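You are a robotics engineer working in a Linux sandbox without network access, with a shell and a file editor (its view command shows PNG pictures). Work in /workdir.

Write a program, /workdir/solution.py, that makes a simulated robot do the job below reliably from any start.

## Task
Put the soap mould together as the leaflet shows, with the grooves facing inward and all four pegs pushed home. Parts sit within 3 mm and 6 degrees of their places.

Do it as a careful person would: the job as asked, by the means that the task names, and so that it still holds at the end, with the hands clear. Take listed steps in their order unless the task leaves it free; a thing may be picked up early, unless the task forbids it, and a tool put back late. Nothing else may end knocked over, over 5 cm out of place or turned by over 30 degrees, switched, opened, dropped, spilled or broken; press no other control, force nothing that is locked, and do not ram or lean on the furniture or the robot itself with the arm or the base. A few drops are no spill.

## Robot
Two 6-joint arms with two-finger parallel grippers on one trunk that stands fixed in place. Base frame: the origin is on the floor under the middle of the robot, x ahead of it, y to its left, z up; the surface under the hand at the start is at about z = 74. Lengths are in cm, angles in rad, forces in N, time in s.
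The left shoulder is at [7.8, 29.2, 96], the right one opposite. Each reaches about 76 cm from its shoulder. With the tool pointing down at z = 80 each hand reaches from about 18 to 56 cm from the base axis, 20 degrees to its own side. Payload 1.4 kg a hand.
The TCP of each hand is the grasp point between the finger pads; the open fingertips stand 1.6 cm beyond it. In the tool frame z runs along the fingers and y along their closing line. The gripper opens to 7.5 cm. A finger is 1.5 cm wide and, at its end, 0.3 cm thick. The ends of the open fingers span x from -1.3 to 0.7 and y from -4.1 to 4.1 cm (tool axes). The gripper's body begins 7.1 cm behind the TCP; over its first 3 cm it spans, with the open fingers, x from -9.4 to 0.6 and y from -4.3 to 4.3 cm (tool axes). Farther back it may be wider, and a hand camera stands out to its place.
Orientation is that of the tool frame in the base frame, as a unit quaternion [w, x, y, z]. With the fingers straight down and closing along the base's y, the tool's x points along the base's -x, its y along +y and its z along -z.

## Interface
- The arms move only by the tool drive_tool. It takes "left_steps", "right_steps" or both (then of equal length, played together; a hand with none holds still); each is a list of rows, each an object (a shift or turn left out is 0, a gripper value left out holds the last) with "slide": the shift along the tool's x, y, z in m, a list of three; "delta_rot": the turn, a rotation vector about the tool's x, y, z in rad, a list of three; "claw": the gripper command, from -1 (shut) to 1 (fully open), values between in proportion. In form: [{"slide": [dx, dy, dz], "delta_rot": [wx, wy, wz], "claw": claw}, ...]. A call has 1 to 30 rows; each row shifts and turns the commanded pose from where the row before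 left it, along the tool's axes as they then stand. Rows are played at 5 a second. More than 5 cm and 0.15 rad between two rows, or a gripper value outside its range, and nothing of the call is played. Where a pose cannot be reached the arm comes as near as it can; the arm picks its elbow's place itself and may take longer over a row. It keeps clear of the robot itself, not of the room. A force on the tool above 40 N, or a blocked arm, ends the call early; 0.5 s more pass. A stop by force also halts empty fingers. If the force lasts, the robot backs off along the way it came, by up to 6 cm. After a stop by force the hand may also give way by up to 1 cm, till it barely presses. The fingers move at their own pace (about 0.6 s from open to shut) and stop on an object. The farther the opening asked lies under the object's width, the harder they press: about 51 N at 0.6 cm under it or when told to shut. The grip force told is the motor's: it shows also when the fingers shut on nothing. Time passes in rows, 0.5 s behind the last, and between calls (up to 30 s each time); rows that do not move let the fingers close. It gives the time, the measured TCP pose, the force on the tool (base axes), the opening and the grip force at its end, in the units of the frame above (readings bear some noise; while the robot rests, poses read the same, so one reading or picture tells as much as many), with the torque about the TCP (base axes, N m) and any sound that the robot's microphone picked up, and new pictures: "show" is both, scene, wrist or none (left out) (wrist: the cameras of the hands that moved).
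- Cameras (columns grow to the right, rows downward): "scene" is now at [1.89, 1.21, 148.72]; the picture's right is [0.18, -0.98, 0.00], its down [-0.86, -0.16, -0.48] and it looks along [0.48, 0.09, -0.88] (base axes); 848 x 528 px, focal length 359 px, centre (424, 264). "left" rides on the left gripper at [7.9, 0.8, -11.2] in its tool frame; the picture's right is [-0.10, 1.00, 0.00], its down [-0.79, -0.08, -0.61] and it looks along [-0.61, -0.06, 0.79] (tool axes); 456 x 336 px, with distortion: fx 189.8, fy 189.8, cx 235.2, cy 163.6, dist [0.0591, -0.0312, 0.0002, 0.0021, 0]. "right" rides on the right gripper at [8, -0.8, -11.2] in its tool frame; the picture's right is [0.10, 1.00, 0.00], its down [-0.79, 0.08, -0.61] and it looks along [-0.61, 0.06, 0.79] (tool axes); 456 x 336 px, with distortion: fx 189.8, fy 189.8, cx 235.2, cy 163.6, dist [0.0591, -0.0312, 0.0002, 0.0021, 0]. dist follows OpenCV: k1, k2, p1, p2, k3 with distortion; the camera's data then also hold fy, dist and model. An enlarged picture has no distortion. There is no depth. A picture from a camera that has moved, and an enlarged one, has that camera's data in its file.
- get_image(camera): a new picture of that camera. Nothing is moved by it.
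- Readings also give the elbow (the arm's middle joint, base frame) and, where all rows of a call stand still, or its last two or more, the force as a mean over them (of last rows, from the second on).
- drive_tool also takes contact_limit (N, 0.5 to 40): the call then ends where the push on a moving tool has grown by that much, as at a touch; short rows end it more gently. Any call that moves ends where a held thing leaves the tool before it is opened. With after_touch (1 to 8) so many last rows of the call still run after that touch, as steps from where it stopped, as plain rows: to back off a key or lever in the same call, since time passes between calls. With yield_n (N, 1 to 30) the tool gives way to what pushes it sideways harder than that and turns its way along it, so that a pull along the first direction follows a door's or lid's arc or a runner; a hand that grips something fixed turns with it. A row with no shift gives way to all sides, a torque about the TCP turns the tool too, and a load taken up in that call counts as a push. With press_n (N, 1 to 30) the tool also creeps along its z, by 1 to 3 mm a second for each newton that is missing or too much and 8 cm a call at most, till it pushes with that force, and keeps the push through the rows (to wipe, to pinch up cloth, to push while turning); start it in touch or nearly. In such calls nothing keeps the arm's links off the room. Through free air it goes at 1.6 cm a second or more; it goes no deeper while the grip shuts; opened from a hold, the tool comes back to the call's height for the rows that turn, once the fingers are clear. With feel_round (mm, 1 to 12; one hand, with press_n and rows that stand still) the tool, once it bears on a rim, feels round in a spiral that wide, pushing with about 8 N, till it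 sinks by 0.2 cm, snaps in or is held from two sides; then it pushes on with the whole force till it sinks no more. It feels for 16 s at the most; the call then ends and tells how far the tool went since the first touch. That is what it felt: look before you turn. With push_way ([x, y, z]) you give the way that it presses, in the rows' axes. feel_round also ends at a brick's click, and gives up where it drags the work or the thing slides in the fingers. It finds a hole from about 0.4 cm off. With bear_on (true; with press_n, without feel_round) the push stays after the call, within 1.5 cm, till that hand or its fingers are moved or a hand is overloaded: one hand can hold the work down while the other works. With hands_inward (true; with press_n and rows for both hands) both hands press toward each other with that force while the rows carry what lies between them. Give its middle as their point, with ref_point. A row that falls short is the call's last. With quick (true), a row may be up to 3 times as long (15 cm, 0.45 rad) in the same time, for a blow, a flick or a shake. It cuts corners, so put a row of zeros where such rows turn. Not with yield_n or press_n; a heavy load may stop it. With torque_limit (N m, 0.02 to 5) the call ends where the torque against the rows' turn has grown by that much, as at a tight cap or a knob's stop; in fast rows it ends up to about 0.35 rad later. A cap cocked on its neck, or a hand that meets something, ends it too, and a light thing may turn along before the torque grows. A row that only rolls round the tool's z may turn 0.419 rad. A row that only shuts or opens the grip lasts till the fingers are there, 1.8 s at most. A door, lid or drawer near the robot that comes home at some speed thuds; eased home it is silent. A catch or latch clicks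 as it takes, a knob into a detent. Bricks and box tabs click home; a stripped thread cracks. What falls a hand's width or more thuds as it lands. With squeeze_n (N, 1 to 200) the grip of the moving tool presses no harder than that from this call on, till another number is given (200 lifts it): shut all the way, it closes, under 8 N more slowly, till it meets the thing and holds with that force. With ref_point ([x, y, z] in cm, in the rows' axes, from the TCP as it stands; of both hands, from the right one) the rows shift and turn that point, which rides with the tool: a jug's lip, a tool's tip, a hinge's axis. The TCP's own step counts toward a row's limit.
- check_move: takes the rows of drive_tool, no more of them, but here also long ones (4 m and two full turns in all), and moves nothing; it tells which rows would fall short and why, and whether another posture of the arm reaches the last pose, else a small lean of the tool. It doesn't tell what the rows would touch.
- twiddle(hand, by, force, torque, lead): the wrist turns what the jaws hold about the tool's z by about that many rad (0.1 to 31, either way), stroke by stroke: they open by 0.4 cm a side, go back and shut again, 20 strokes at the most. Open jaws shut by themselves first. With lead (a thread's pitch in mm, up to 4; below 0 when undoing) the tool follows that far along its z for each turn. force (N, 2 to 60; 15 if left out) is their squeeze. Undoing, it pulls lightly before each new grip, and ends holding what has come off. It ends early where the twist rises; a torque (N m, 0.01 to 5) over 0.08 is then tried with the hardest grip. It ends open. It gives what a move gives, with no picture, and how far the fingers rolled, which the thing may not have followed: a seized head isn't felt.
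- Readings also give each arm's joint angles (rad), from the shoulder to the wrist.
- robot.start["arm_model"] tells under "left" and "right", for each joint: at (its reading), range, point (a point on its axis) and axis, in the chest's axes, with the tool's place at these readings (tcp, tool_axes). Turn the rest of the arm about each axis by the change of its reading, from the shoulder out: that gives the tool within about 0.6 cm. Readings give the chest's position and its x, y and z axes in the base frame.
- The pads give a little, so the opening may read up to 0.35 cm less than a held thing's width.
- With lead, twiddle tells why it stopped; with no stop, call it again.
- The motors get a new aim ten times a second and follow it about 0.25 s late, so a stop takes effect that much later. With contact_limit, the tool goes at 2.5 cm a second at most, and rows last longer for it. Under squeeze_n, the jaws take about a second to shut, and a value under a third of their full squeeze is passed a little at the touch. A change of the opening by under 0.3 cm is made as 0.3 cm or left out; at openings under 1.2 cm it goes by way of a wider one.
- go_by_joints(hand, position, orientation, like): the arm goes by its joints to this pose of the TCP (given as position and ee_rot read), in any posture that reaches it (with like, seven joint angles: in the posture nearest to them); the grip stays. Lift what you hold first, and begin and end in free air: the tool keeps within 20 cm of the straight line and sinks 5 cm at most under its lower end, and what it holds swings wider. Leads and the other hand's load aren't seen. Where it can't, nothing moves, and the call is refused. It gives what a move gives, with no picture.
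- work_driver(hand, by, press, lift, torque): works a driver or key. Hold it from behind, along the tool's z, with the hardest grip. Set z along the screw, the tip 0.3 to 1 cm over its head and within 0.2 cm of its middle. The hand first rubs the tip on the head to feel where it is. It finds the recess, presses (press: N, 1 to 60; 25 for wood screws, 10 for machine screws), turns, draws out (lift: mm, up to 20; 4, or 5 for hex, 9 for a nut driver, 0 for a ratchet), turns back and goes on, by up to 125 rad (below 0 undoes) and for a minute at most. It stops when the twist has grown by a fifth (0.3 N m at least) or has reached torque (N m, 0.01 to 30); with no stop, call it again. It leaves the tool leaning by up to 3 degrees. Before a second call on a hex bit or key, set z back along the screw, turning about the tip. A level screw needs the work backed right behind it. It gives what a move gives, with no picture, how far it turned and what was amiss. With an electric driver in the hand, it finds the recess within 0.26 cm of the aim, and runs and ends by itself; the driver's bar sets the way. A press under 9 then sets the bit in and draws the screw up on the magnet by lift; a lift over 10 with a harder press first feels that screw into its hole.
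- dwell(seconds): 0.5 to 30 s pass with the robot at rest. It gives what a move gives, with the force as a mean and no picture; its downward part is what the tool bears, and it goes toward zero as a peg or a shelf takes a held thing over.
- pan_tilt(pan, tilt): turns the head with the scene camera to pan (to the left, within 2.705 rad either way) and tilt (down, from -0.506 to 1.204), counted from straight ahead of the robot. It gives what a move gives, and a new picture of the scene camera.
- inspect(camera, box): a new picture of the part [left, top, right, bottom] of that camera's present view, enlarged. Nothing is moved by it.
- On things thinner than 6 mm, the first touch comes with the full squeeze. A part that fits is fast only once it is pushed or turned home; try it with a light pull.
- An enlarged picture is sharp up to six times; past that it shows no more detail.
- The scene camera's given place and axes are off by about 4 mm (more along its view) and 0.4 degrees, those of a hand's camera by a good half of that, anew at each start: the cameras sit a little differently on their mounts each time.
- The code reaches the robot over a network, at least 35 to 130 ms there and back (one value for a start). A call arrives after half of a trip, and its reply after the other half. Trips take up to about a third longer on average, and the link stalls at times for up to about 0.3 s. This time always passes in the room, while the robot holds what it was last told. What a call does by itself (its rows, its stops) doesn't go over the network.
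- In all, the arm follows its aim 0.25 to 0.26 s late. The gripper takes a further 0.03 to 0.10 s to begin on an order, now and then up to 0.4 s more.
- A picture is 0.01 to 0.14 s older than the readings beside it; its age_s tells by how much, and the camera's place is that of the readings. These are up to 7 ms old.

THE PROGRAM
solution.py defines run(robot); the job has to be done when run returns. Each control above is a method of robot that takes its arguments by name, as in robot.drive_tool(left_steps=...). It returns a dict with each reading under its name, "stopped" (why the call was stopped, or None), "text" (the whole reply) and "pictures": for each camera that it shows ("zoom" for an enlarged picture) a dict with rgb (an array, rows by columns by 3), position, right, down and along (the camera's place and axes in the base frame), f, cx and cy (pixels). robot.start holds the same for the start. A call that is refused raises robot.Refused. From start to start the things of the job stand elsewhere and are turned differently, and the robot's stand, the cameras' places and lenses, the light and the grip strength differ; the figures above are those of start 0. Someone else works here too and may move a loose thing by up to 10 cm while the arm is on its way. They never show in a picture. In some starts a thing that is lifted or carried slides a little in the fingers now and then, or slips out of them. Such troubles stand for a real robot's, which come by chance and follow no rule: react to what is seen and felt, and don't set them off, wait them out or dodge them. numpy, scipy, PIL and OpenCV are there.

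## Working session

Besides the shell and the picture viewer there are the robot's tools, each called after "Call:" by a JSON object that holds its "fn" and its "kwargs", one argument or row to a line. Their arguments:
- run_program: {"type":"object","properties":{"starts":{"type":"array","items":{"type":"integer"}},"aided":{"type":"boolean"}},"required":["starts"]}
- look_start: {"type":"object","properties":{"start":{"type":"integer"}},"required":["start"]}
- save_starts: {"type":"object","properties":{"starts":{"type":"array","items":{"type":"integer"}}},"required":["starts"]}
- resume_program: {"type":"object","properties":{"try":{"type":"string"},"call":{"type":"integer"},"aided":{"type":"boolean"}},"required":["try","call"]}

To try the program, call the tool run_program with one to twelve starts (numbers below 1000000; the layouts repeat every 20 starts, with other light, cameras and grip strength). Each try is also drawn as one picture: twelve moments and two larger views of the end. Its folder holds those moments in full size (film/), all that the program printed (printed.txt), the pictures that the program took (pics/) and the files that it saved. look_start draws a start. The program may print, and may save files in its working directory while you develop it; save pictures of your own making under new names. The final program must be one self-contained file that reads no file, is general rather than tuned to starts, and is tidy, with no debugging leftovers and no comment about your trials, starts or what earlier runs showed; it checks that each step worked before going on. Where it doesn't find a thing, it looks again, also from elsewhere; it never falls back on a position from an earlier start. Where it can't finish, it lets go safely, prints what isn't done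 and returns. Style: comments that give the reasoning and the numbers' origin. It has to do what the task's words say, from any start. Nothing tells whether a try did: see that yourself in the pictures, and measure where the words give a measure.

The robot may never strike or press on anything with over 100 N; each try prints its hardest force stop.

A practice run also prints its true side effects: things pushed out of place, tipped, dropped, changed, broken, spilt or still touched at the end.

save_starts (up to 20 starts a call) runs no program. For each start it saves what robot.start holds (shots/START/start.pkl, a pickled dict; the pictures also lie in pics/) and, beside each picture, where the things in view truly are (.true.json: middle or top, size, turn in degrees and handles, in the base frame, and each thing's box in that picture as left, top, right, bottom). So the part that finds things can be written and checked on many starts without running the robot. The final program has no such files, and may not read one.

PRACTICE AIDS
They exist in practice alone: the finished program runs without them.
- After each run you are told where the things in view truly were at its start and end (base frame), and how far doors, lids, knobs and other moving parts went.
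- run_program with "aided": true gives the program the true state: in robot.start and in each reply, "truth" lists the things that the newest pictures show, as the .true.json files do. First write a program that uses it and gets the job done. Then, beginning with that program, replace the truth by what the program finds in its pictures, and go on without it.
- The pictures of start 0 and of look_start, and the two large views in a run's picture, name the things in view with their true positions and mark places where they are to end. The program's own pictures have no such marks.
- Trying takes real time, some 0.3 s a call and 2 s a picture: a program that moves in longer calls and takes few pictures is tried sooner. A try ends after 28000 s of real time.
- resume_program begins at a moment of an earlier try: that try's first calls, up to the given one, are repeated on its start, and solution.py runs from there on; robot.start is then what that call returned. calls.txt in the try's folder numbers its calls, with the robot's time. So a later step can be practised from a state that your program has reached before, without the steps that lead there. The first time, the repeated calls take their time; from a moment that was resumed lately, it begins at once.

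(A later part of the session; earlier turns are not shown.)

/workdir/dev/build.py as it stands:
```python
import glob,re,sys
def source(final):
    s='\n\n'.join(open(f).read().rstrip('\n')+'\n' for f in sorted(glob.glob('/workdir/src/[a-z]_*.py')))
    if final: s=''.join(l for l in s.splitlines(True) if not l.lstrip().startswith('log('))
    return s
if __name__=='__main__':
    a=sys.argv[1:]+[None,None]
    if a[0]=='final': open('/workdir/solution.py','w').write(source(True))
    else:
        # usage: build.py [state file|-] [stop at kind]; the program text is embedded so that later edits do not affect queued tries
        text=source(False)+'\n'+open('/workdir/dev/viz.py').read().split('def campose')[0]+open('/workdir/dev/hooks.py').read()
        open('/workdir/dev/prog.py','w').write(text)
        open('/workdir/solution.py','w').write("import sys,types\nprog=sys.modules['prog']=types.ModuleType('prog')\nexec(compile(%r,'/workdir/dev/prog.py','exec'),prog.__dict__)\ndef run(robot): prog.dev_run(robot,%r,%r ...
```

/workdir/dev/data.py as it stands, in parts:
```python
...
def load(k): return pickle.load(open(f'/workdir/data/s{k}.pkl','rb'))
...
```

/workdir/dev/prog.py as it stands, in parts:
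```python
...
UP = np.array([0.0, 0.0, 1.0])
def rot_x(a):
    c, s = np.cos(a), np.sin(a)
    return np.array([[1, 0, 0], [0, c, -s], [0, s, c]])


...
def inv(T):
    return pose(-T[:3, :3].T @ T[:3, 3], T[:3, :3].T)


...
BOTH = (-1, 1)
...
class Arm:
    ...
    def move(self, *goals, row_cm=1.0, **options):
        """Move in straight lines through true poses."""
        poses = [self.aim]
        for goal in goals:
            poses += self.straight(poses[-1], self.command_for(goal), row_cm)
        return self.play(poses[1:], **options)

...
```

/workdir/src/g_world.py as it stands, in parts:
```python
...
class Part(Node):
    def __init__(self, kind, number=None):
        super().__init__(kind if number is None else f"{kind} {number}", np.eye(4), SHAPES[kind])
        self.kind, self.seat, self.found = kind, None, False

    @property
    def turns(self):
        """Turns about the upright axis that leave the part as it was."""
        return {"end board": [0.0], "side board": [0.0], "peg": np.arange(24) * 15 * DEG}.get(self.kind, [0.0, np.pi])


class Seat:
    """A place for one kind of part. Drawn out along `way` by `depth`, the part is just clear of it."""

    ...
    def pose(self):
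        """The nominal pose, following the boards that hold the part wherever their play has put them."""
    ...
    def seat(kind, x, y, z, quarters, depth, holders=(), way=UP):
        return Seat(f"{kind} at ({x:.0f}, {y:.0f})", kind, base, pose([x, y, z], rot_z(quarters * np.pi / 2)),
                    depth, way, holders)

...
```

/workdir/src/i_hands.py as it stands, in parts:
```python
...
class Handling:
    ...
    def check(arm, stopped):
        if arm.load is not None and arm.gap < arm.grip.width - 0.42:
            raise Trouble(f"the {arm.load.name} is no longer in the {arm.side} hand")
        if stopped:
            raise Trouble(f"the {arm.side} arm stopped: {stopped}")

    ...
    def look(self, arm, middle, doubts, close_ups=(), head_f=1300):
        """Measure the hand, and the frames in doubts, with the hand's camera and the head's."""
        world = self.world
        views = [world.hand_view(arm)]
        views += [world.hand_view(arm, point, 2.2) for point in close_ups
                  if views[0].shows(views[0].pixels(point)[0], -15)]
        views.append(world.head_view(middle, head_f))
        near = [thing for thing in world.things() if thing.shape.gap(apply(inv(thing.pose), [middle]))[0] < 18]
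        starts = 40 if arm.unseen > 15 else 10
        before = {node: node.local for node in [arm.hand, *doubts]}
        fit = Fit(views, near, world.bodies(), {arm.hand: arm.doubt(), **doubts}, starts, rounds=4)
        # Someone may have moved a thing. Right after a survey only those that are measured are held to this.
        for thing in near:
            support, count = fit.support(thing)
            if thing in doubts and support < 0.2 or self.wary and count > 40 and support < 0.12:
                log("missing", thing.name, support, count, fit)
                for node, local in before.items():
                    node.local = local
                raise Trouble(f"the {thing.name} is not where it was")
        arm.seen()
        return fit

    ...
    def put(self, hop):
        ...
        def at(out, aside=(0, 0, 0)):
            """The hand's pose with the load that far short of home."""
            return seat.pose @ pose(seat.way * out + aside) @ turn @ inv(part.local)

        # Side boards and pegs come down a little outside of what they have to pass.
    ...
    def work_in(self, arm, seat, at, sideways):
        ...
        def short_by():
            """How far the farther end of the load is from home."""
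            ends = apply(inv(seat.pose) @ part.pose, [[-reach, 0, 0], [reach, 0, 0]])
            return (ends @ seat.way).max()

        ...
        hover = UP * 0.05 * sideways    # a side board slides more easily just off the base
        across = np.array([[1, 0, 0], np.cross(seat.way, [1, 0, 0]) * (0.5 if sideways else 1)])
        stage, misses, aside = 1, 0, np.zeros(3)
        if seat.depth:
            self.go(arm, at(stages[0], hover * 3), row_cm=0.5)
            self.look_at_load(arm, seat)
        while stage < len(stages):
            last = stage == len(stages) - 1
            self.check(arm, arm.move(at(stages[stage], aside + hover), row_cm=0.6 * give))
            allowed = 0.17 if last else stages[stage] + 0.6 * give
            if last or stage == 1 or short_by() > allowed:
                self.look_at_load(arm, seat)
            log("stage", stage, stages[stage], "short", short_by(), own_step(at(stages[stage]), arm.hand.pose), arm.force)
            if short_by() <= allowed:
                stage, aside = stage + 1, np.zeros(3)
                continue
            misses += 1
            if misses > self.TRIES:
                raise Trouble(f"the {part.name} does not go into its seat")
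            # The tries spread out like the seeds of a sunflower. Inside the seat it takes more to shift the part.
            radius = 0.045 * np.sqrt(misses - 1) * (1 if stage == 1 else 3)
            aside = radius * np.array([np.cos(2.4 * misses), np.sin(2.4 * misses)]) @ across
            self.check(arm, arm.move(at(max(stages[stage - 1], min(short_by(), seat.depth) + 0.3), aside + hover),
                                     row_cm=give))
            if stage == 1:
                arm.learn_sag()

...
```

```bash
cd /workdir && ls runs/012_start0 | tr '\n' ' ' | cut -c1-1500; echo; awk '/STATE 358/{f=1} f' runs/012_start0/log.txt | head -40 | cut -c1-200
```

```text
calls.txt film film.png log.txt look001.jpg look002.jpg look003.jpg look004.jpg look005.jpg look006.jpg look007.jpg look008.jpg look009.jpg look010.jpg look011.jpg look012.jpg look013.jpg look014.jpg look015.jpg look016.jpg look017.jpg look018.jpg look019.jpg look020.jpg look021.jpg look022.jpg look023.jpg look024.jpg look025.jpg look026.jpg look027.jpg look028.jpg look029.jpg look030.jpg look031.jpg look032.jpg look033.jpg look034.jpg look035.jpg look036.jpg look037.jpg look038.jpg look039.jpg look040.jpg look041.jpg look042.jpg look043.jpg look044.jpg look045.jpg look046.jpg look047.jpg look048.jpg look049.jpg look050.jpg look051.jpg look052.jpg look053.jpg look054.jpg look055.jpg look056.jpg look057.jpg look058.jpg look059.jpg look060.jpg look061.jpg look062.jpg look063.jpg look064.jpg look065.jpg look066.jpg look067.jpg look068.jpg look069.jpg look070.jpg look071.jpg look072.jpg look073.jpg look074.jpg look075.jpg look076.jpg look077.jpg look078.jpg look079.jpg look080.jpg look081.jpg look082.jpg look083.jpg look084.jpg look085.jpg look086.jpg look087.jpg look088.jpg look089.jpg look090.jpg look091.jpg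 look092.jpg look093.jpg look094.jpg look095.jpg look096.jpg look097.jpg look098.jpg look099.jpg look100.jpg look101.jpg look102.jpg look103.jpg look104.jpg look105.jpg look106.jpg look107.jpg look108.jpg look109.jpg look110.jpg look111.jpg look112.jpg look113.jpg look114.jpg look115.jpg look116.jpg look117.jpg look118.jpg look119.jpg look120.jpg look121.jpg look122.jpg look

 440 STATE 358 open ['peg at (-13, -9)'] 4
 441 HOP peg 4 right at 0, heading 0, pitch 20 -> peg at (-13, 9) 8.16 2
 446    move l 30 gap 2.75 by [-35.12 38.59 14.83] lag [-0.16 -0.24 -0.01 | 0.2  0.2 -0.1] F [1, 1, 1] 
 450    move r 23 open 3.0 gap 3.16 by [43.35 25.06 -11.49] lag [ 0.01  0.05  0.15 | 0.1  0.1  0.2] F [-3, 0, 0] 
 451    look 79 r un 166 sup 0.64 0.64 low 0.43 hand [-0.15 -0.58 -0.34 |-0.3  0.2  0.1] peg block [ 0.01 -0.01  0.00 | 0.0 -0.0 -0.1] 0.68
 452    move r 2 gap 3.16 by [0.30 0.55 -2.77] lag [ 0.03  0.06  0.25 | 0.2  0.0  0.3] F [0, 0, 1] 
 453    look 80 r un 3 sup 0.62 0.63 low 0.43 hand [-0.06 -0.12  0.02 | 0.1 -0.1  0.1] peg block [-0.00  0.00  0.00 |-0.0 -0.0  0.0] 0.67
 454    move r 4 gap 3.16 by [0.60 -0.23 -3.33] lag [-0.01  0.09  0.14 | 0.1  0.0 -0.0] F [-2, 0, 0] 
 455    look 81 r un 3 sup 0.58 0.63 low 0.42 hand [ 0.08  0.16 -0.02 |-0.1  0.1 -0.1] peg block [-0.00  0.00 -0.00 | 0.0 -0.0  0.0] 0.69
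 456    move r 1 gap 3.16 by [0.02 -0.27 -0.14] lag [-0.03  0.15  0.14 | 0.3  0.0  0.2] F [0, 0, 0] 
 457    look 82 r un 0 sup 0.58 0.63 low 0.43 hand [ 0.04  0.06  0.03 | 0.0  0.0 -0.1] peg block [ 0.00 -0.00  0.00 |-0.0 -0.0 -0.0] 0.68
 457    move r 1 gap 3.16 by [0.01 -0.29 -0.19] lag [ 0.02  0.14  0.19 | 0.1  0.0  0.2] F [0, 0, 0] 
 458    look 83 r un 0 sup 0.59 0.62 low 0.43 hand [-0.01  0.01 -0.02 | 0.0  0.0  0.0] peg block [ 0.00  0.00 -0.00 |-0.0 -0.0  0.0] 0.68
 460    move r 2 open 0.0 gap 1.46 by [-0.02 -0.14 -0.19] lag [-0.00  0.04  0.18 |-0.0  0.0  0.1] F [-1, 0, 5] 
 462    move r 5 gap 1.46 by [0.04 -0.06 3.01] lag [-0.02  0.08 -0.15 |-0.1  0.1  0.1] F [1, 0, 0] 
 469    move r 25 gap 1.46 by [-26.15 32.58 7.86] lag [-0.02 -0.10 -0.10 |-0.5  0.2 -0.2] F [0, -1, -1] 
 471    look 84 r un 87 sup 0.45 0.44 0.44 low 0.28 hand [-0.65  0.10  0.49 | 1.4  0.0 -0.3] peg 4 [ 0.00 -0.05 -0.02 |-0.4 -0.2 -0.0] 0.28
 472    move r 3 gap 1.46 by [0.20 -0.74 -4.88] lag [-0.04  0.02  0.09 |-0.3 -0.3 -0.3] F [-1, 0, 1] 
 474    look 85 r un 5 sup 0.45 0.39 0.44 low 0.29 hand [-0.13  0.14 -0.07 | 0.1 -0.1 -0.3] peg 4 [-0.02  0.00 -0.05 | 0.1  0.4 -0.0] 0.29
 475    move r 2 gap 1.46 by [0.49 -0.08 -0.55] lag [-0.07  0.01  0.07 |-0.0 -0.1 -0.1] F [-1, -1, -1] 
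 477    look 86 r un 1 sup 0.48 0.41 0.44 low 0.32 hand [ 0.07 -0.01  0.08 |-0.0 -0.0 -0.0] peg 4 [-0.00  0.00  0.07 | 0.1 -0.2  0.0] 0.32
 480    move r 4 gap 1.46 by [0.08 0.02 -0.90] lag [-0.06  0.04  0.10 |-0.0 -0.1 -0.2] F [0, 0, 1] 
 481    look 87 r un 1 sup 0.48 0.35 0.44 low 0.26 hand [-0.00 -0.01  0.02 | 0.1 -0.0  0.0] peg 4 [ 0.03  0.00  0.01 | 0.1  0.0 -0.0] 0.26
 481 stage 1 2.93 short 2.96 [ 0.01  0.00 -0.04 | 0.4 -0.0  0.2] [-0.30 0.30 1.40]
 483    move r 4 gap 1.46 by [0.05 -0.02 -0.93] lag [-0.12  0.07  0.09 |-0.1 -0.2 -0.2] F [1, 2, 0] 
 483 stage 2 2.07 short 2.12 [-0.05  0.07 -0.03 | 0.3  0.0  0.1] [0.60 1.70 0.50]
 485    move r 4 gap 1.46 by [0.12 -0.07 -0.95] lag [-0.08  0.02  0.05 |-0.1 -0.2 -0.2] F [-1, -1, 1] 
 485 stage 3 1.21 short 1.22 [ 0.01  0.03 -0.01 | 0.3  0.0  0.2] [-1.00 -0.80 1.20]
 488    move r 4 gap 1.46 by [0.08 -0.02 -0.91] lag [ 0.00  0.08  0.16 |-0.1 -0.2 -0.2] F [1, 2, 0] 
 488 stage 4 0.36 short 0.47 [-0.07 -0.05 -0.09 | 0.3  0.0  0.2] [1.40 2.10 -0.20]
 490    move r 3 gap 1.46 by [-0.00 -0.08 -0.85] lag [-0.09  0.06  0.31 | 0.0 -0.3 -0.2] F [0, 0, 10] 
 491 missing peg 4 0.13 58 look 88
 494    move r 6 gap 1.46 by [0.15 -0.04 4.30] lag [-0.01 -0.00 -0.07 |-0.1 -0.2 -0.2] F [-2, -1, 0] 
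 494 TROUBLE the peg 4 is not where it was
 494 STATE 400 open ['peg at (-13, -9)'] 4
 505    move r 32 gap 1.46 by [-18.85 -57.00 11.23] lag [ 0.08 -0.00 -0.01 |-0.1 -0.3  0.4] F [1, -2, 1] 
 509 STATE 408 open ['peg at (-13, -9)'] 4
 509 HOP peg 4 right at 0, heading 0, pitch 20 -> peg at (-13, 9) 8.08 2
 518    move r 30 gap 1.46 by [18.44 57.03 -5.98] lag [-0.03  0.03  0.07 |-0.2 -0.1 -0.1] F [-2, -2, -1] 
 520    look 89 r un 247 sup 0.46 0.38 0.35 low 0.29 hand [ 0.01  0.03  0.06 | 0.2 -0.1 -0.0] peg 4 [ 0.05 -0.00  0.01 |-0.3 -0.4 -0.0] 0.29
```

View /workdir/runs/012_start0/look088.jpg

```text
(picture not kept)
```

```bash
cd /workdir; ls start0 start0/pics; python - <<'E'
import json
d=json.load(open('/workdir/shots/0/pics/000_scene.true.json')) if __import__('os').path.exists('/workdir/shots/0/pics/000_scene.true.json') else None
import glob
print(glob.glob('/workdir/shots/0/*')+glob.glob('/workdir/shots/0/pics/*'))
print(json.dumps(d)[:3000])
E
```

```text
start0:
pics

start0/pics:
000_left.json
000_left.png
000_right.json
000_right.png
000_scene.json
000_scene.png
['/workdir/shots/0/start.pkl', '/workdir/shots/0/pics', '/workdir/shots/0/pics/000_scene.png', '/workdir/shots/0/pics/000_left.json', '/workdir/shots/0/pics/000_left.png', '/workdir/shots/0/pics/000_scene.json', '/workdir/shots/0/pics/000_scene.true.json', '/workdir/shots/0/pics/000_right.true.json', '/workdir/shots/0/pics/000_right.png', '/workdir/shots/0/pics/000_left.true.json', '/workdir/shots/0/pics/000_right.json']
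{"time_s": 0.0, "things": [{"name": "soap mould base", "centre": [40.9, 15.8, 74.9], "size": [33.0, 23.0, 1.8], "yaw": -87.0, "tilt": 0, "foot_top_z": [74.0, 75.8], "box": [312, 217, 469, 320]}, {"name": "mould end board", "centre": [46.6, -6.4, 77.6], "size": [1.8, 22.0, 7.2], "yaw": -92.0, "tilt": 0, "foot_top_z": [74.0, 81.2], "box": [482, 213, 504, 298]}, {"name": "mould side board", "centre": [47.9, 38.0, 76.5], "size": [31.0, 1.4, 5.0], "yaw": -1.0, "tilt": 0, "foot_top_z": [74.0, 79.0], "box": [287, 234, 302, 281]}, {"name": "long divider", "centre": [51.6, 46.5, 77.1], "size": [24.6, 0.5, 5.0], "yaw": -7.0, "tilt": 0, "foot_top_z": [74.6, 79.6], "box": [254, 160, 310, 247]}, {"name": "top batten", "centre": [67.5, 7.7, 74.6], "size": [29.0, 2.0, 1.3], "yaw": -96.0, "tilt": 0, "foot_top_z": [74.0, 75.3], "box": [395, 167, 501, 200]}, {"name": "mould end board", "centre": [46.2, -11.4, 77.6], "size": [1.8, 22.0, 7.2], "yaw": -87.0, "tilt": 0, "foot_top_z": [74.0, 81.2], "box": [508, 217, 521, 304]}, {"name": "mould side board", "centre": [45.5, 41.5, 76.5], "size": [31.0, 1.4, 5.0], "yaw": 0.0, "tilt": 0, "foot_top_z": [74.0, 79.0], "box": [264, 175, 313, 288]}, {"name": "long divider", "centre": [52.2, 50.7, 77.1], "size": [24.6, 0.5, 5.0], "yaw": -7.0, "tilt": 0, "foot_top_z": [74.6, 79.6], "box": [238, 160, 296, 242]}, {"name": "top batten", "centre": [47.2, 65.2, 74.6], "size": [29.0, 2.0, 1.3], "yaw": -32.0, "tilt": 0, "foot_top_z": [74.0, 75.3], "box": [158, 175, 262, 249]}, {"name": "short divider", "centre": [37.8, -21.5, 77.1], "size": [0.5, 15.4, 5.0], "yaw": -73.0, "tilt": 0, "foot_top_z": [74.6, 79.6], "box": [546, 262, 575, 337]}, {"name": "mould peg", "centre": [61.2, -20.8, 78.2], "size": [1.6, 1.6, 7.4], "yaw": -116.0, "tilt": 0, "foot_top_z": [74.5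, 81.9], "box": [555, 198, 567, 215]}, {"name": "short divider", "centre": [38.9, -25.0, 77.1], "size": [0.5, 15.4, 5.0], "yaw": -73.0, "tilt": 0, "foot_top_z": [74.6, 79.6], "box": [561, 261, 593, 335]}, {"name": "mould peg", "centre": [59.5, -24.1, 78.2], "size": [1.6, 1.6, 7.4], "yaw": -116.0, "tilt": 0, "foot_top_z": [74.5, 81.9], "box": [569, 206, 582, 223]}, {"name": "short divider", "centre": [40.0, -28.6, 77.1], "size": [0.5, 15.4, 5.0], "yaw": -73.0, "tilt": 0, "foot_top_z": [74.6, 79.6], "box": [577, 259, 611, 333]}, {"name": "mould peg", "centre": [57.9, -27.4, 78.2], "size": [1.6, 1.6, 7.4], "yaw": -116.0, "tilt": 0, "foot_top_z": [74.5, 81.9], "box": [583, 213, 597, 230]}, {"name": "short divider", "centre": [41.1, -32.1, 77.1], "size": [0.5, 15.4, 5.0], "yaw": -73.0, "tilt": 0, "foot_top_z": [74.6, 79.6], "box": [592, 258, 629, 331]}]}
```

```bash
cd /workdir && awk '/STATE 322/{f=1} /STATE 358/{f=0} f' runs/012_start0/log.txt | cut -c1-200 | head -40; awk '/STATE 186/{f=1} /STATE 322/{f=0} f' runs/012_start0/log.txt | grep -E "stage|HOP|let go" | cut -c1-200 | head -40
```

```text
 400 STATE 322 open ['side board at (0, -8)'] 1
 400 HOP side board 1 left at 0, heading 0, pitch 15 -> side board at (0, -8) 4.04 1
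 403    move l 19 open 2.8 gap 2.75 by [16.13 19.22 3.45] lag [-0.20 -0.08 -0.05 | 0.1  0.2  0.3] F [-2, 0, 0] 
 404    look 70 l un 58 sup 0.62 0.56 low 0.46 hand [ 0.19  0.15 -0.20 | 0.6  0.6  0.5] side board 1 [-0.00  0.00 -0.00 |-0.0  0.0  0.0] 0.61
 405    move l 3 gap 2.75 by [0.52 -0.16 -5.17] lag [-0.22  0.02 -0.02 |-0.1  0.3 -0.1] F [1, 1, 2] 
 406    look 71 l un 5 sup 0.58 0.54 low 0.46 hand [-0.02  0.25  0.03 |-0.0  0.1 -0.2] side board 1 [-0.00 -0.00 -0.00 |-0.0  0.0  0.0] 0.59
 407    move l 4 gap 2.75 by [0.70 -0.29 -3.09] lag [-0.20  0.03  0.04 |-0.2  0.1 -0.0] F [-1, 0, 1] 
 408    look 72 l un 3 sup 0.55 0.54 low 0.44 hand [ 0.02 -0.03  0.01 |-0.1  0.1 -0.1] side board 1 [ 0.00 -0.00  0.00 |-0.0  0.0  0.0] 0.56
 410    move l 2 open 0.0 gap 1.34 by [0.20 -0.03 -0.04] lag [-0.17  0.03  0.00 | 0.3 -0.0  0.0] F [0, 0, 2] 
 411    move l 2 gap 1.34 by [0.09 -0.09 0.91] lag [-0.30 -0.03 -0.30 | 0.3  0.5  0.1] F [1, 0, -2] 
 417    move l 21 gap 1.34 by [4.50 -20.94 10.63] lag [-0.24 -0.01 -0.19 | 0.3  0.3  0.6] F [-3, 1, -1] 
 419    look 73 l un 54 sup 0.49 0.40 0.59 low 0.43 hand [-0.44 -0.18  0.20 |-0.2  0.6  0.0] side board 1 [ 0.05 -0.07  0.02 |-0.8 -0.1  0.2] 0.49
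 421    move l 5 gap 1.34 by [0.55 0.40 -8.55] lag [-0.22  0.01 -0.06 | 0.3  0.1  0.2] F [0, 1, 0] 
 422    look 74 l un 9 sup 0.38 0.43 0.56 low 0.41 hand [-0.15  0.00  0.04 | 0.0  0.1  0.2] side board 1 [-0.03 -0.02 -0.01 |-0.3 -0.0  0.0] 0.53
 424    move l 2 gap 1.34 by [-0.59 0.14 -0.18] lag [-0.19 -0.02 -0.24 | 0.3  0.0 -0.0] F [2, -2, 0] 
 426    look 75 l un 1 sup 0.44 0.45 0.50 low 0.33 hand [ 0.03 -0.00  0.04 | 0.0 -0.0 -0.0] side board 1 [ 0.04 -0.01 -0.01 |-0.4 -0.0 -0.0] 0.43
 428    move l 2 gap 1.34 by [-1.56 -0.10 0.22] lag [ 0.13 -0.02 -0.23 | 0.4 -0.6  0.1] F [4, -1, 0] 
 430    look 76 l un 2 sup 0.48 0.39 0.50 low 0.39 hand [ 0.18  0.11 -0.04 |-0.1 -0.0 -0.3] side board 1 [-0.00 -0.00 -0.01 | 0.0 -0.1 -0.0] 0.44
 430 stage 1 2.10 short 2.76 [ 0.08  0.46 -0.05 |-0.8  0.1 -0.3] [3.70 -0.60 -0.10]
 433    move l 5 gap 1.34 by [-3.27 -0.27 0.24] lag [ 0.56  0.00 -0.22 | 0.1 -1.7  0.1] F [5, 1, -3] 
 435    look 77 l un 3 sup 0.27 0.28 0.51 low 0.28 hand [-0.00  0.11  0.03 |-0.2 -0.1  0.0] side board 1 [ 0.03 -0.01  0.04 |-0.0 -0.2  0.0] 0.43
 435 stage 2 -0.90 short 0.16 [-0.01  0.89 -0.09 |-2.0 -0.1  0.5] [5.40 0.80 -3.00]
 437    move l 1 gap 1.34 by [0.12 -0.03 0.20] lag [ 0.01  0.04 -0.20 | 0.4 -0.3  0.1] F [3, 0, -2] 
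 438    move l 2 open 2.8 gap 2.75 by [-0.01 -0.04 0.20] lag [-0.04  0.03 -0.22 | 0.2 -0.1  0.2] F [2, -1, -2] 
 439    move l 4 gap 2.75 by [0.12 0.51 3.33] lag [-0.15 -0.02 -0.16 | 0.2 -0.1  0.1] F [2, -1, 0] 
 440    look 78 l un 4 sup 0.29 0.51 low 0.28 hand [-0.19 -0.23  0.02 | 0.4  0.0  0.2] base [ 0.00 -0.01 -0.00 |-0.0  0.0  0.0] 0.44
 440 let go side board 1 [-0.02 -0.14  0.02 |-0.8 -0.0 -0.0]
 223 HOP side board 2 left at -4, heading 0, pitch 0 -> side board at (0, 8) 8.23 1
 261 stage 1 2.10 short 2.73 [ 0.02  0.41 -0.06 |-1.0 -0.1  0.4] [-1.10 0.50 -1.50]
 266 stage 2 -0.90 short 0.21 [ 0.02  0.94 -0.05 |-2.0 -0.2 -0.0] [-3.90 -0.60 -0.20]
 273 stage 2 -0.90 short 0.23 [ 0.06  0.94 -0.05 |-2.3 -0.1 -0.0] [-4.30 0.20 -0.40]
 279 stage 2 -0.90 short 0.18 [ 0.04  0.93 -0.01 |-1.8  0.0  0.0] [-4.20 0.00 0.80]
 285 stage 2 -0.90 short 0.20 [ 0.11  0.95 -0.10 |-1.8 -0.2  0.0] [-4.10 0.70 -1.00]
 292 stage 2 -0.90 short 0.25 [-0.03  0.95 -0.05 |-2.5 -0.0  0.0] [-4.60 -0.30 0.00]
 298 stage 2 -0.90 short 0.52 [ 0.04  1.04 -0.00 |-2.3 -0.0  0.6] [-4.20 -0.60 2.10]
 305 stage 2 -0.90 short 0.21 [ 0.01  0.95 -0.14 |-1.8 -0.4 -0.1] [-3.40 -1.80 -0.80]
 312 stage 2 -0.90 short 0.75 [-0.03  1.11 -0.06 |-2.7  0.1  0.9] [-3.40 0.10 1.60]
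 319 stage 2 -0.90 short 0.40 [ 0.04  1.01 -0.01 |-1.8  0.0  0.5] [-3.00 -0.80 0.40]
 326 stage 2 -0.90 short 0.19 [-0.02  0.95 -0.06 |-1.7 -0.1 -0.0] [-3.50 -1.70 -0.50]
 332 stage 2 -0.90 short 0.81 [ 0.09  1.39 -0.02 |-3.2  0.1 -0.3] [-4.40 -0.80 7.40]
 339 stage 2 -0.90 short 0.28 [ 0.13  0.98 -0.17 |-2.0 -0.5  0.1] [-3.10 0.00 -1.00]
 346 stage 2 -0.90 short 0.21 [ 0.03  0.96 -0.01 |-1.7  0.1  0.0] [-4.60 -2.40 1.20]
 353 stage 2 -0.90 short 0.53 [ 0.07  1.04 -0.02 |-2.3 -0.2  0.6] [-3.80 0.80 0.20]
 359 stage 2 -0.90 short 0.22 [ 0.02  0.98 -0.17 |-1.2 -0.1  0.1] [-3.20 -1.60 -2.50]
 374 HOP side board 2 left at -4, heading 0, pitch 0 -> side board at (0, 8) 6.55 1
 390 stage 1 2.10 short 2.47 [ 0.04  0.34 -0.00 |-0.3 -0.0  0.0] [-1.30 0.70 -0.40]
 395 stage 2 -0.90 short 0.16 [ 0.06  0.94 -0.03 |-1.4 -0.0  0.0] [-2.40 -0.90 -0.50]
 400 let go side board 2 [ 0.09 -0.13 -0.03 | 0.9  0.1  0.1]
```

View /workdir/start0/pics/000_scene.png

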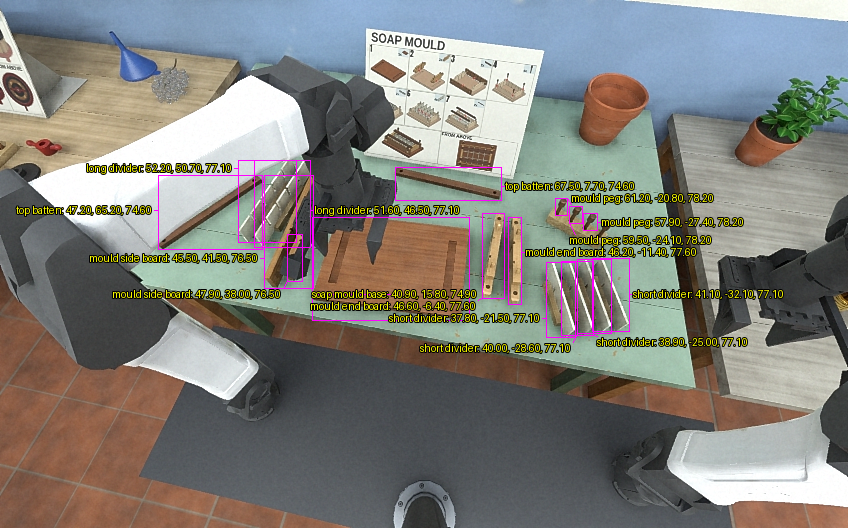

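```bash
cd /workdir && ls; ls runs; ls runs/012_start0/film; cat dev/viz.py; ls *.png /tmp/*.png 2>/dev/null | head -50
```

```text
data
dev
pics
runs
shots
solution.py
src
start0
tmp
002_start1
003_start0
004_start0
005_start0
006_start0
007_start0
008_start0
008_start1
008_start2
008_start3
008_start4
008_start5
008_start6
008_start7
008_start8
008_start9
009_start10
009_start11
009_start12
009_start13
009_start14
009_start15
009_start16
009_start17
009_start18
009_start19
010_start0
011_start0
012_start0
00_0s.png
01_35s.png
02_61s.png
03_89s.png
04_126s.png
05_159s.png
06_206s.png
07_255s.png
08_320s.png
09_422s.png
10_534s.png
11_656s.png
def draw(marks,scale=2):
    im=cv2.resize(marks.view.rgb,None,fx=scale,fy=scale,interpolation=cv2.INTER_CUBIC); s=marks.support()
    for uv,a,q in zip(marks.uv,marks.across,s):
        c=(uv+.5)*scale-.5; t=a[::-1]*[1,-1]*1.0*scale
        cv2.line(im,tuple(((c-t)*16).astype(int)),tuple(((c+t)*16).astype(int)),(0,255,0) if q>.3 else (255,255,0) if q>.1 else (255,0,255),1,cv2.LINE_AA,4)
    return im
def campose(p): 
    R=np.c_[p['right'],p['down'],p['along']]; u,_,v=np.linalg.svd(R); return pose(p['position'],u@v)
/tmp/a.png
/tmp/lay.png
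```

```bash
cd /workdir && ls tmp pics runs/003_start0/pics runs/004_start0/pics | head -120 | tr '\n' ' '; ls runs/012_start0/pics | wc -l; du -sh runs; df -h /workdir | tail -1
```

```text
pics:  runs/003_start0/pics: 000_left.json 000_left.png 000_right.json 000_right.png 000_scene.json 000_scene.png 001_scene.json 001_scene.png 002_zoom.json 002_zoom.png 003_zoom.json 003_zoom.png 004_zoom.json 004_zoom.png 005_zoom.json 005_zoom.png 006_zoom.json 006_zoom.png 007_zoom.json 007_zoom.png 008_zoom.json 008_zoom.png 009_zoom.json 009_zoom.png 010_zoom.json 010_zoom.png 011_zoom.json 011_zoom.png 012_zoom.json 012_zoom.png  runs/004_start0/pics: 000_left.json 000_left.png 000_right.json 000_right.png 000_scene.json 000_scene.png 095_zoom.json 095_zoom.png 096_zoom.json 096_zoom.png 097_zoom.json 097_zoom.png 098_left.json 098_left.png 099_scene.json 099_scene.png  tmp: a.png b.png c.png cal0.pkl cal1.pkl cal2.pkl m0.png m1.png mounts.pkl o1 o2 944
960M	runs
/dev/vda        252G  2.6G   79G   4% /
```

View /workdir/runs/003_start0/pics/003_zoom.png

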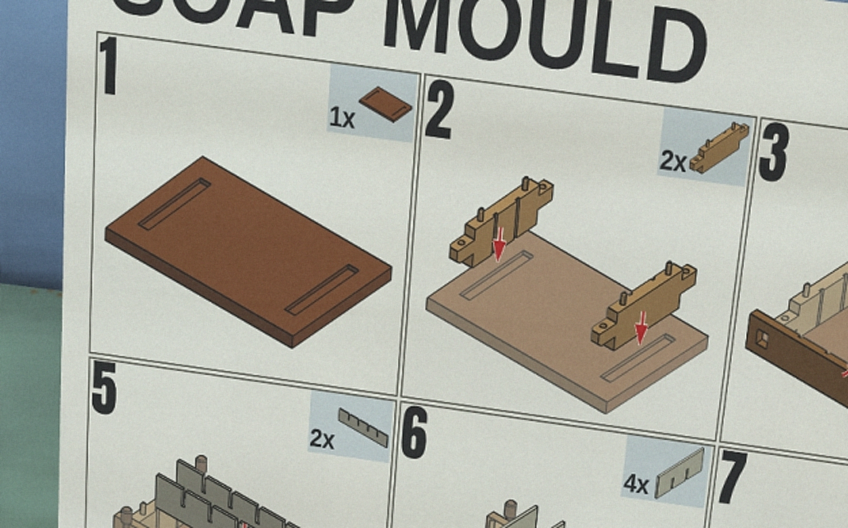

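```bash
cd /workdir && cat runs/003_start0/calls.txt | cut -c1-150
```

```text
1 1.2 s drive_tool
2 1.2 s inspect
3 1.3 s inspect
4 1.4 s inspect
5 1.4 s inspect
6 1.5 s inspect
7 1.6 s inspect
8 1.6 s inspect
9 1.7 s inspect
10 1.8 s inspect
11 1.8 s inspect
12 1.9 s inspect
```

```bash
cd /workdir && python - <<'E'
import cv2,numpy as np
ims=[cv2.imread(f'runs/003_start0/pics/{k:03d}_zoom.png') for k in (4,5,6,7)]
cv2.imwrite('tmp/a.png',np.vstack([np.hstack(ims[:2]),np.hstack(ims[2:])]))
E
```

```text
(no output)
```

View /workdir/tmp/a.png

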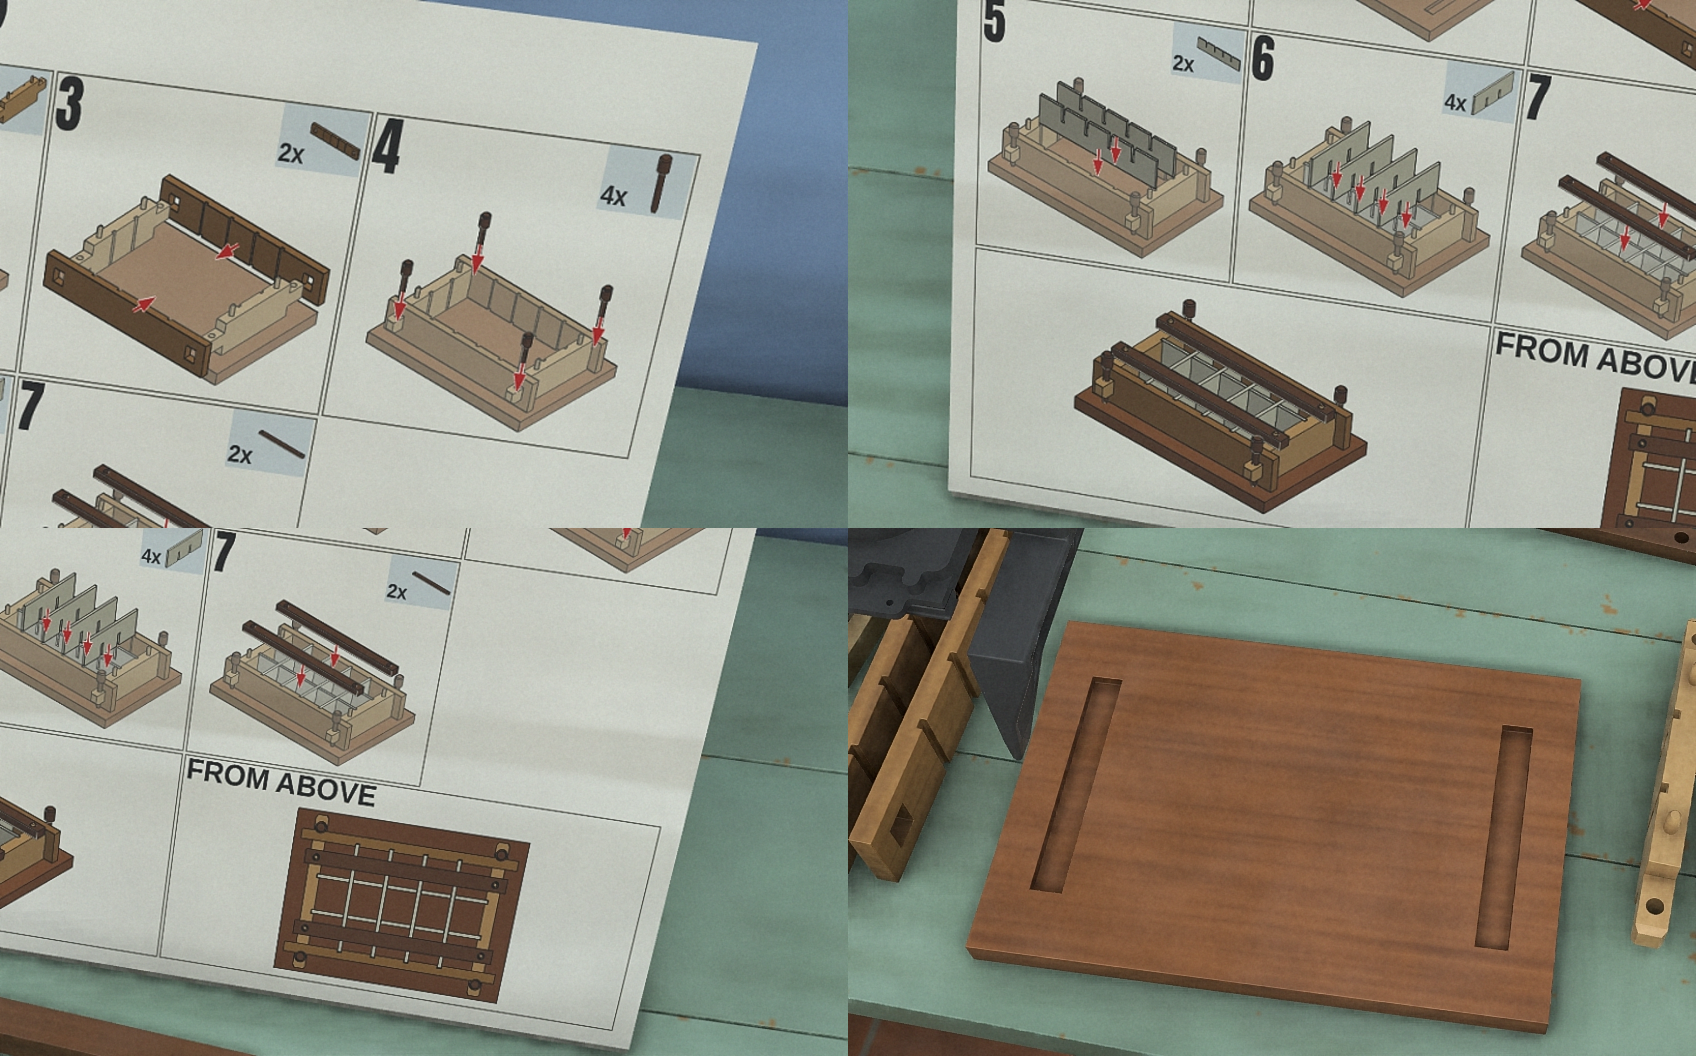

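```bash
cd /workdir && python - <<'E'
import re
p='src/i_hands.py'; s=open(p).read()
s=s.replace('''            if thing in doubts and support < 0.2 or self.wary and count > 40 and support < 0.12:
''','''            least = 0.2 if thing in doubts else 0.12 * self.wary * (count > 40)
            if support < least * thing.plainness and thing is not arm.load:
''')
s=s.replace('''            return seat.pose @ pose(seat.way * out + aside) @ turn @ inv(part.local)
''','''            if sideways and out < 0:
                # A push from the side bends the wrist, 28 cm up. Bending it the other way keeps the board upright.
                return seat.pose @ pose(UP * 28 + aside, rot_x(-out / 28)) @ pose(UP * -28) @ turn @ inv(part.local)
            return seat.pose @ pose(seat.way * out + aside) @ turn @ inv(part.local)
''')
s=s.replace('''[[-reach, 0, 0], [reach, 0, 0]])
''','''[[s * reach, 0, 2.5 * sideways] for s in BOTH])
''')
s=s.replace('''            self.check(arm, arm.move(at(stages[stage], aside + hover), row_cm=0.6 * give))
''','''            # A part that sticks inside its seat is pushed harder each time, up to twice as hard.
            harder = give * min(misses / 3, 1) * (stage > 1)
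            self.check(arm, arm.move(at(stages[stage] - harder, aside + hover), row_cm=0.6 * give))
''')
s=s.replace('''                stage, aside = stage + 1, np.zeros(3)
''','''                stage, misses, aside = stage + 1, 0, np.zeros(3)
''')
s=s.replace('''            self.check(arm, arm.move(at(max(stages[stage - 1], min(short_by(), seat.depth) + 0.3), aside + hover),
                                     row_cm=give))
''','''            back = stages[0] if stage == 1 else min(short_by() + 0.6 * give, stages[0])
            self.check(arm, arm.move(at(back, aside + hover), row_cm=give))
''')
open(p,'w').write(s)
p='src/g_world.py'; s=open(p).read()
s=s.replace('''    @property
    def turns(self):
''','''    @property
    def plainness(self):
        """How plainly its edges show beside those of the other things; a peg is dark, round and mostly shaded."""
        return 0.4 if self.kind == "peg" else 1.0

    @property
    def turns(self):
''')
open(p,'w').write(s)
E
python dev/build.py runs/012_start0/state_358.pkl; rm -f STOP
```

```text
(no output)
```

Call:
{"fn": "resume_program", "kwargs": {
  "try": "012_start0",
  "call": 358
}}

```text
start 0: the program ran to its end; ended at 902 s after 614 calls; force stops 1, the hardest at 44 N; side effects: sm peg1 on the floor; picture: runs/013_start0/film.png
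truly, at the start (base frame, cm): soap mould base middle [40.9, 15.8, 74.9], turned -87.0 degrees; mould end board middle [46.6, -6.4, 77.6], turned -92.0 degrees; mould side board middle [47.9, 38.0, 76.5], turned -1.0 degrees; long divider middle [51.6, 46.5, 77.1], turned -7.0 degrees; top batten middle [67.5, 7.7, 74.6], turned -96.0 degrees; mould end board middle [46.2, -11.4, 77.6], turned -87.0 degrees; mould side board middle [45.5, 41.5, 76.5], turned 0.0 degrees; long divider middle [52.2, 50.7, 77.1], turned -7.0 degrees; top batten middle [47.2, 65.2, 74.6], turned -32.0 degrees; short divider middle [37.8, -21.5, 77.1], turned -73.0 degrees; mould peg middle [61.2, -20.8, 78.2], turned -116.0 degrees; short divider middle [38.9, -25.0, 77.1], turned -73.0 degrees; mould peg middle [59.5, -24.1, 78.2], turned -116.0 degrees; short divider middle [40.0, -28.6, 77.1], turned -73.0 degrees; mould peg middle [57.9, -27.4, 78.2], turned -116.0 degrees; short divider middle [41.1, -32.1, 77.1], turned -73.0 degrees
truly, at the end (base frame, cm): soap mould base middle [38.7, 15.9, 74.9], turned -88.0 degrees; mould end board middle [38.2, 28.8, 78.8], turned 92.0 degrees; mould side board middle [47.5, 16.3, 78.3], turned -85.0 degrees; long divider middle [51.6, 46.5, 77.1], turned -7.0 degrees; top batten middle [59.9, 7.7, 74.6], turned -69.0 degrees; mould end board middle [39.2, 3.1, 78.8], turned -88.0 degrees; mould side board middle [30.6, 15.7, 78.3], turned 93.0 degrees; long divider middle [52.2, 50.7, 77.1], turned -7.0 degrees; top batten middle [47.2, 65.2, 74.6], turned -32.0 degrees; short divider middle [37.8, -21.5, 77.1], turned -73.0 degrees; mould peg middle [61.2, -20.8, 78.2], turned -116.0 degrees; short divider middle [38.9, -25.0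, 77.1], turned -73.0 degrees; mould peg middle [31.0, -15.7, 0.7], turned -155.0 degrees; short divider middle [40.0, -28.6, 77.1], turned -73.0 degrees; mould peg middle [28.8, 28.5, 79.5], turned -163.0 degrees; short divider middle [41.1, -32.1, 77.1], turned -73.0 degrees
Trouble: the peg 4 is not where it was
Trouble: the peg 3 is not where it was
Trouble: the end board 2 is not where it was
Trouble: the base is not where it was
Trouble: the peg 2 does not go into its seat
Trouble: the base is not where it was
Trouble: the peg 2 does not go into its seat
Trouble: the right arm stopped: stopped in row 7 (right hand): the force on the tool passed its limit at 44 N (the readings are from after the stop); the commanded pose is now the measured one
Trouble: the peg 2 is not where it was
Trouble: the peg 2 is not where it was
Trouble: the peg 2 is not where it was
Trouble: the peg 2 is not where it was
Trouble: the peg 2 is not where it was
Not done: peg at (-13, -9), long divider at (0, -3), long divider at (0, 3), short divider at (-7, 0), short divider at (-2, 0), short divider at (2, 0), short divider at (7, 0), batten at (0, -5), batten at (0, 5)
```

```bash
cd /workdir && cat > dev/lg.sh <<'E'
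#!/bin/bash
# short digest of a log
grep -E "HOP|let go|TROUBLE|missing|search|PULL|SOUND|stopped|Error|END|mount" runs/$1/log.txt | cut -c1-${2:-170}
E
chmod +x dev/lg.sh; dev/lg.sh 013_start0; grep -n "stage" runs/013_start0/log.txt | head -14 | cut -c1-150
```

```text
 347 HOP peg 4 right at 0, heading 0, pitch 20 -> peg at (-13, 9) 8.16 2
 407 let go peg 4 [ 0.00  0.02  0.01 |-0.2  0.1  0.1]
 408 HOP peg 4 left at 0, heading 0, pitch 10 -> peg at (13, -9) 4.00 1
 425 missing peg 4 0.07 35 look 14
 425 TROUBLE the peg 4 is not where it was
 436 HOP peg 4 left at 0, heading 0, pitch 10 -> peg at (13, -9) 4.00 1
 488 let go peg 4 [-0.03 -0.02  0.01 | 0.3 -0.4  0.1]
 488 HOP peg 3 right at 0, heading 0, pitch 20 -> peg at (-13, 9) 8.25 2
 544 let go peg 3 [ 0.01  0.04  0.01 |-0.0  0.0  0.3]
 544 HOP peg 3 left at 0, heading 0, pitch 10 -> peg at (13, 9) 4.00 1
 561 missing peg 3 0.06 35 look 35
 561 TROUBLE the peg 3 is not where it was
 572 HOP peg 3 left at 0, heading 0, pitch 10 -> peg at (13, 9) 4.00 1
 638 let go peg 3 [-0.01 -0.01 -0.00 | 0.3 -0.2 -0.1]
 638 HOP peg 2 right at 0, heading 0, pitch 25 -> peg at (-13, -9) 5.54 1
 664 missing end board 2 0.10 137 look 49
 664 TROUBLE the end board 2 is not where it was
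 680 HOP peg 2 right at 0, heading 0, pitch 25 -> peg at (-13, -9) 4.44 1
 743 missing base 0.18 87 look 57
 746 TROUBLE the base is not where it was
 763 HOP peg 2 right at 0, heading 0, pitch 25 -> peg at (-13, -9) 4.29 1
 954 TROUBLE the peg 2 does not go into its seat
 970 HOP peg 2 right at 0, heading 0, pitch 25 -> peg at (-13, -9) 5.35 1
 983 missing base 0.16 46 look 77
 983 TROUBLE the base is not where it was
1000 HOP peg 2 right at 0, heading 0, pitch 25 -> peg at (-13, -9) 4.50 1
1188 TROUBLE the peg 2 does not go into its seat
1203 HOP peg 2 right at 0, heading 0, pitch 25 -> peg at (-13, 9) 8.37 2
1252    move r 7 gap 1.45 by [-0.63 0.27 -2.25] lag [ 0.65 -0.31  2.20 | 0.2 -0.4 -0.7] F [-2, -4, 15] stopped in row 7 (right hand): the force on the tool passed its lim
1255 TROUBLE the right arm stopped: stopped in row 7 (right hand): the force on the tool passed its limit at 44 N (the readings are from after the stop); the commanded po
1268 HOP peg 2 right at 0, heading 0, pitch 25 -> peg at (-13, 9) 8.37 2
1317    SOUND heard thud, thud, thud
1318 missing peg 2 0.07 19 look 108
1318 TROUBLE the peg 2 is not where it was
1328 HOP peg 2 left at 0, heading 0, pitch 20 -> peg at (-13, -9) 4.21 1
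1336 missing peg 2 0.05 44 look 109
1336 TROUBLE the peg 2 is not where it was
1346 HOP peg 2 left at 0, heading 0, pitch 20 -> peg at (-13, -9) 4.21 1
1353 missing peg 2 0.03 41 look 110
1353 TROUBLE the peg 2 is not where it was
1363 HOP peg 2 left at 0, heading 0, pitch 20 -> peg at (-13, -9) 4.21 1
1370 missing peg 2 0.03 41 look 111
1370 TROUBLE the peg 2 is not where it was
1381 HOP peg 2 left at 0, heading 0, pitch 20 -> peg at (-13, -9) 4.21 1
1388 missing peg 2 0.03 40 look 112
1388 TROUBLE the peg 2 is not where it was
1388 END 972
24: 390 stage 1 2.93 short 2.91 [ 0.00  0.01  0.02 | 0.3 -0.1 -0.0] [0.20 0.30 0.30]
26: 392 stage 2 2.07 short 2.16 [-0.03  0.08 -0.08 | 0.3 -0.1 -0.0] [-1.10 -0.20 0.10]
28: 394 stage 3 1.21 short 1.25 [-0.01  0.01 -0.03 | 0.2 -0.1  0.0] [-0.20 0.70 -0.30]
30: 397 stage 4 0.36 short 0.47 [-0.00 -0.03 -0.12 | 0.3 -0.3  0.1] [-0.50 0.90 0.70]
33: 401 stage 5 -0.33 short -0.05 [-0.12 -0.03 -0.25 | 0.3  0.0  0.0] [-0.70 0.10 6.20]
69: 473 stage 1 2.93 short 3.19 [-0.10  0.06 -0.24 | 0.2 -0.3 -0.0] [0.40 -0.20 0.70]
71: 476 stage 2 2.07 short 2.21 [-0.05  0.01 -0.13 | 0.1 -0.2  0.1] [-0.40 0.70 0.00]
73: 477 stage 3 1.21 short 1.32 [-0.03 -0.00 -0.10 | 0.1 -0.2  0.1] [0.90 0.90 0.70]
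75: 479 stage 4 0.36 short 0.52 [-0.09  0.01 -0.14 | 0.1 -0.2  0.1] [0.40 -0.10 0.80]
78: 482 stage 5 -0.33 short 0.02 [-0.11  0.01 -0.33 |-0.1 -0.1  0.2] [-0.30 1.00 3.40]
103: 524 stage 1 2.93 short 3.07 [ 0.07 -0.08 -0.17 |-0.0  0.0  0.1] [-0.50 0.30 0.60]
105: 528 stage 2 2.07 short 2.11 [ 0.07 -0.03 -0.06 |-0.1 -0.1  0.1] [-1.00 -0.20 0.50]
107: 531 stage 3 1.21 short 1.28 [ 0.06 -0.07 -0.09 |-0.0  0.0  0.1] [0.00 0.20 0.90]
109: 534 stage 4 0.36 short 0.37 [ 0.02 -0.04 -0.02 |-0.2  0.0  0.1] [-1.20 0.10 0.80]
```

View /workdir/runs/013_start0/film.png

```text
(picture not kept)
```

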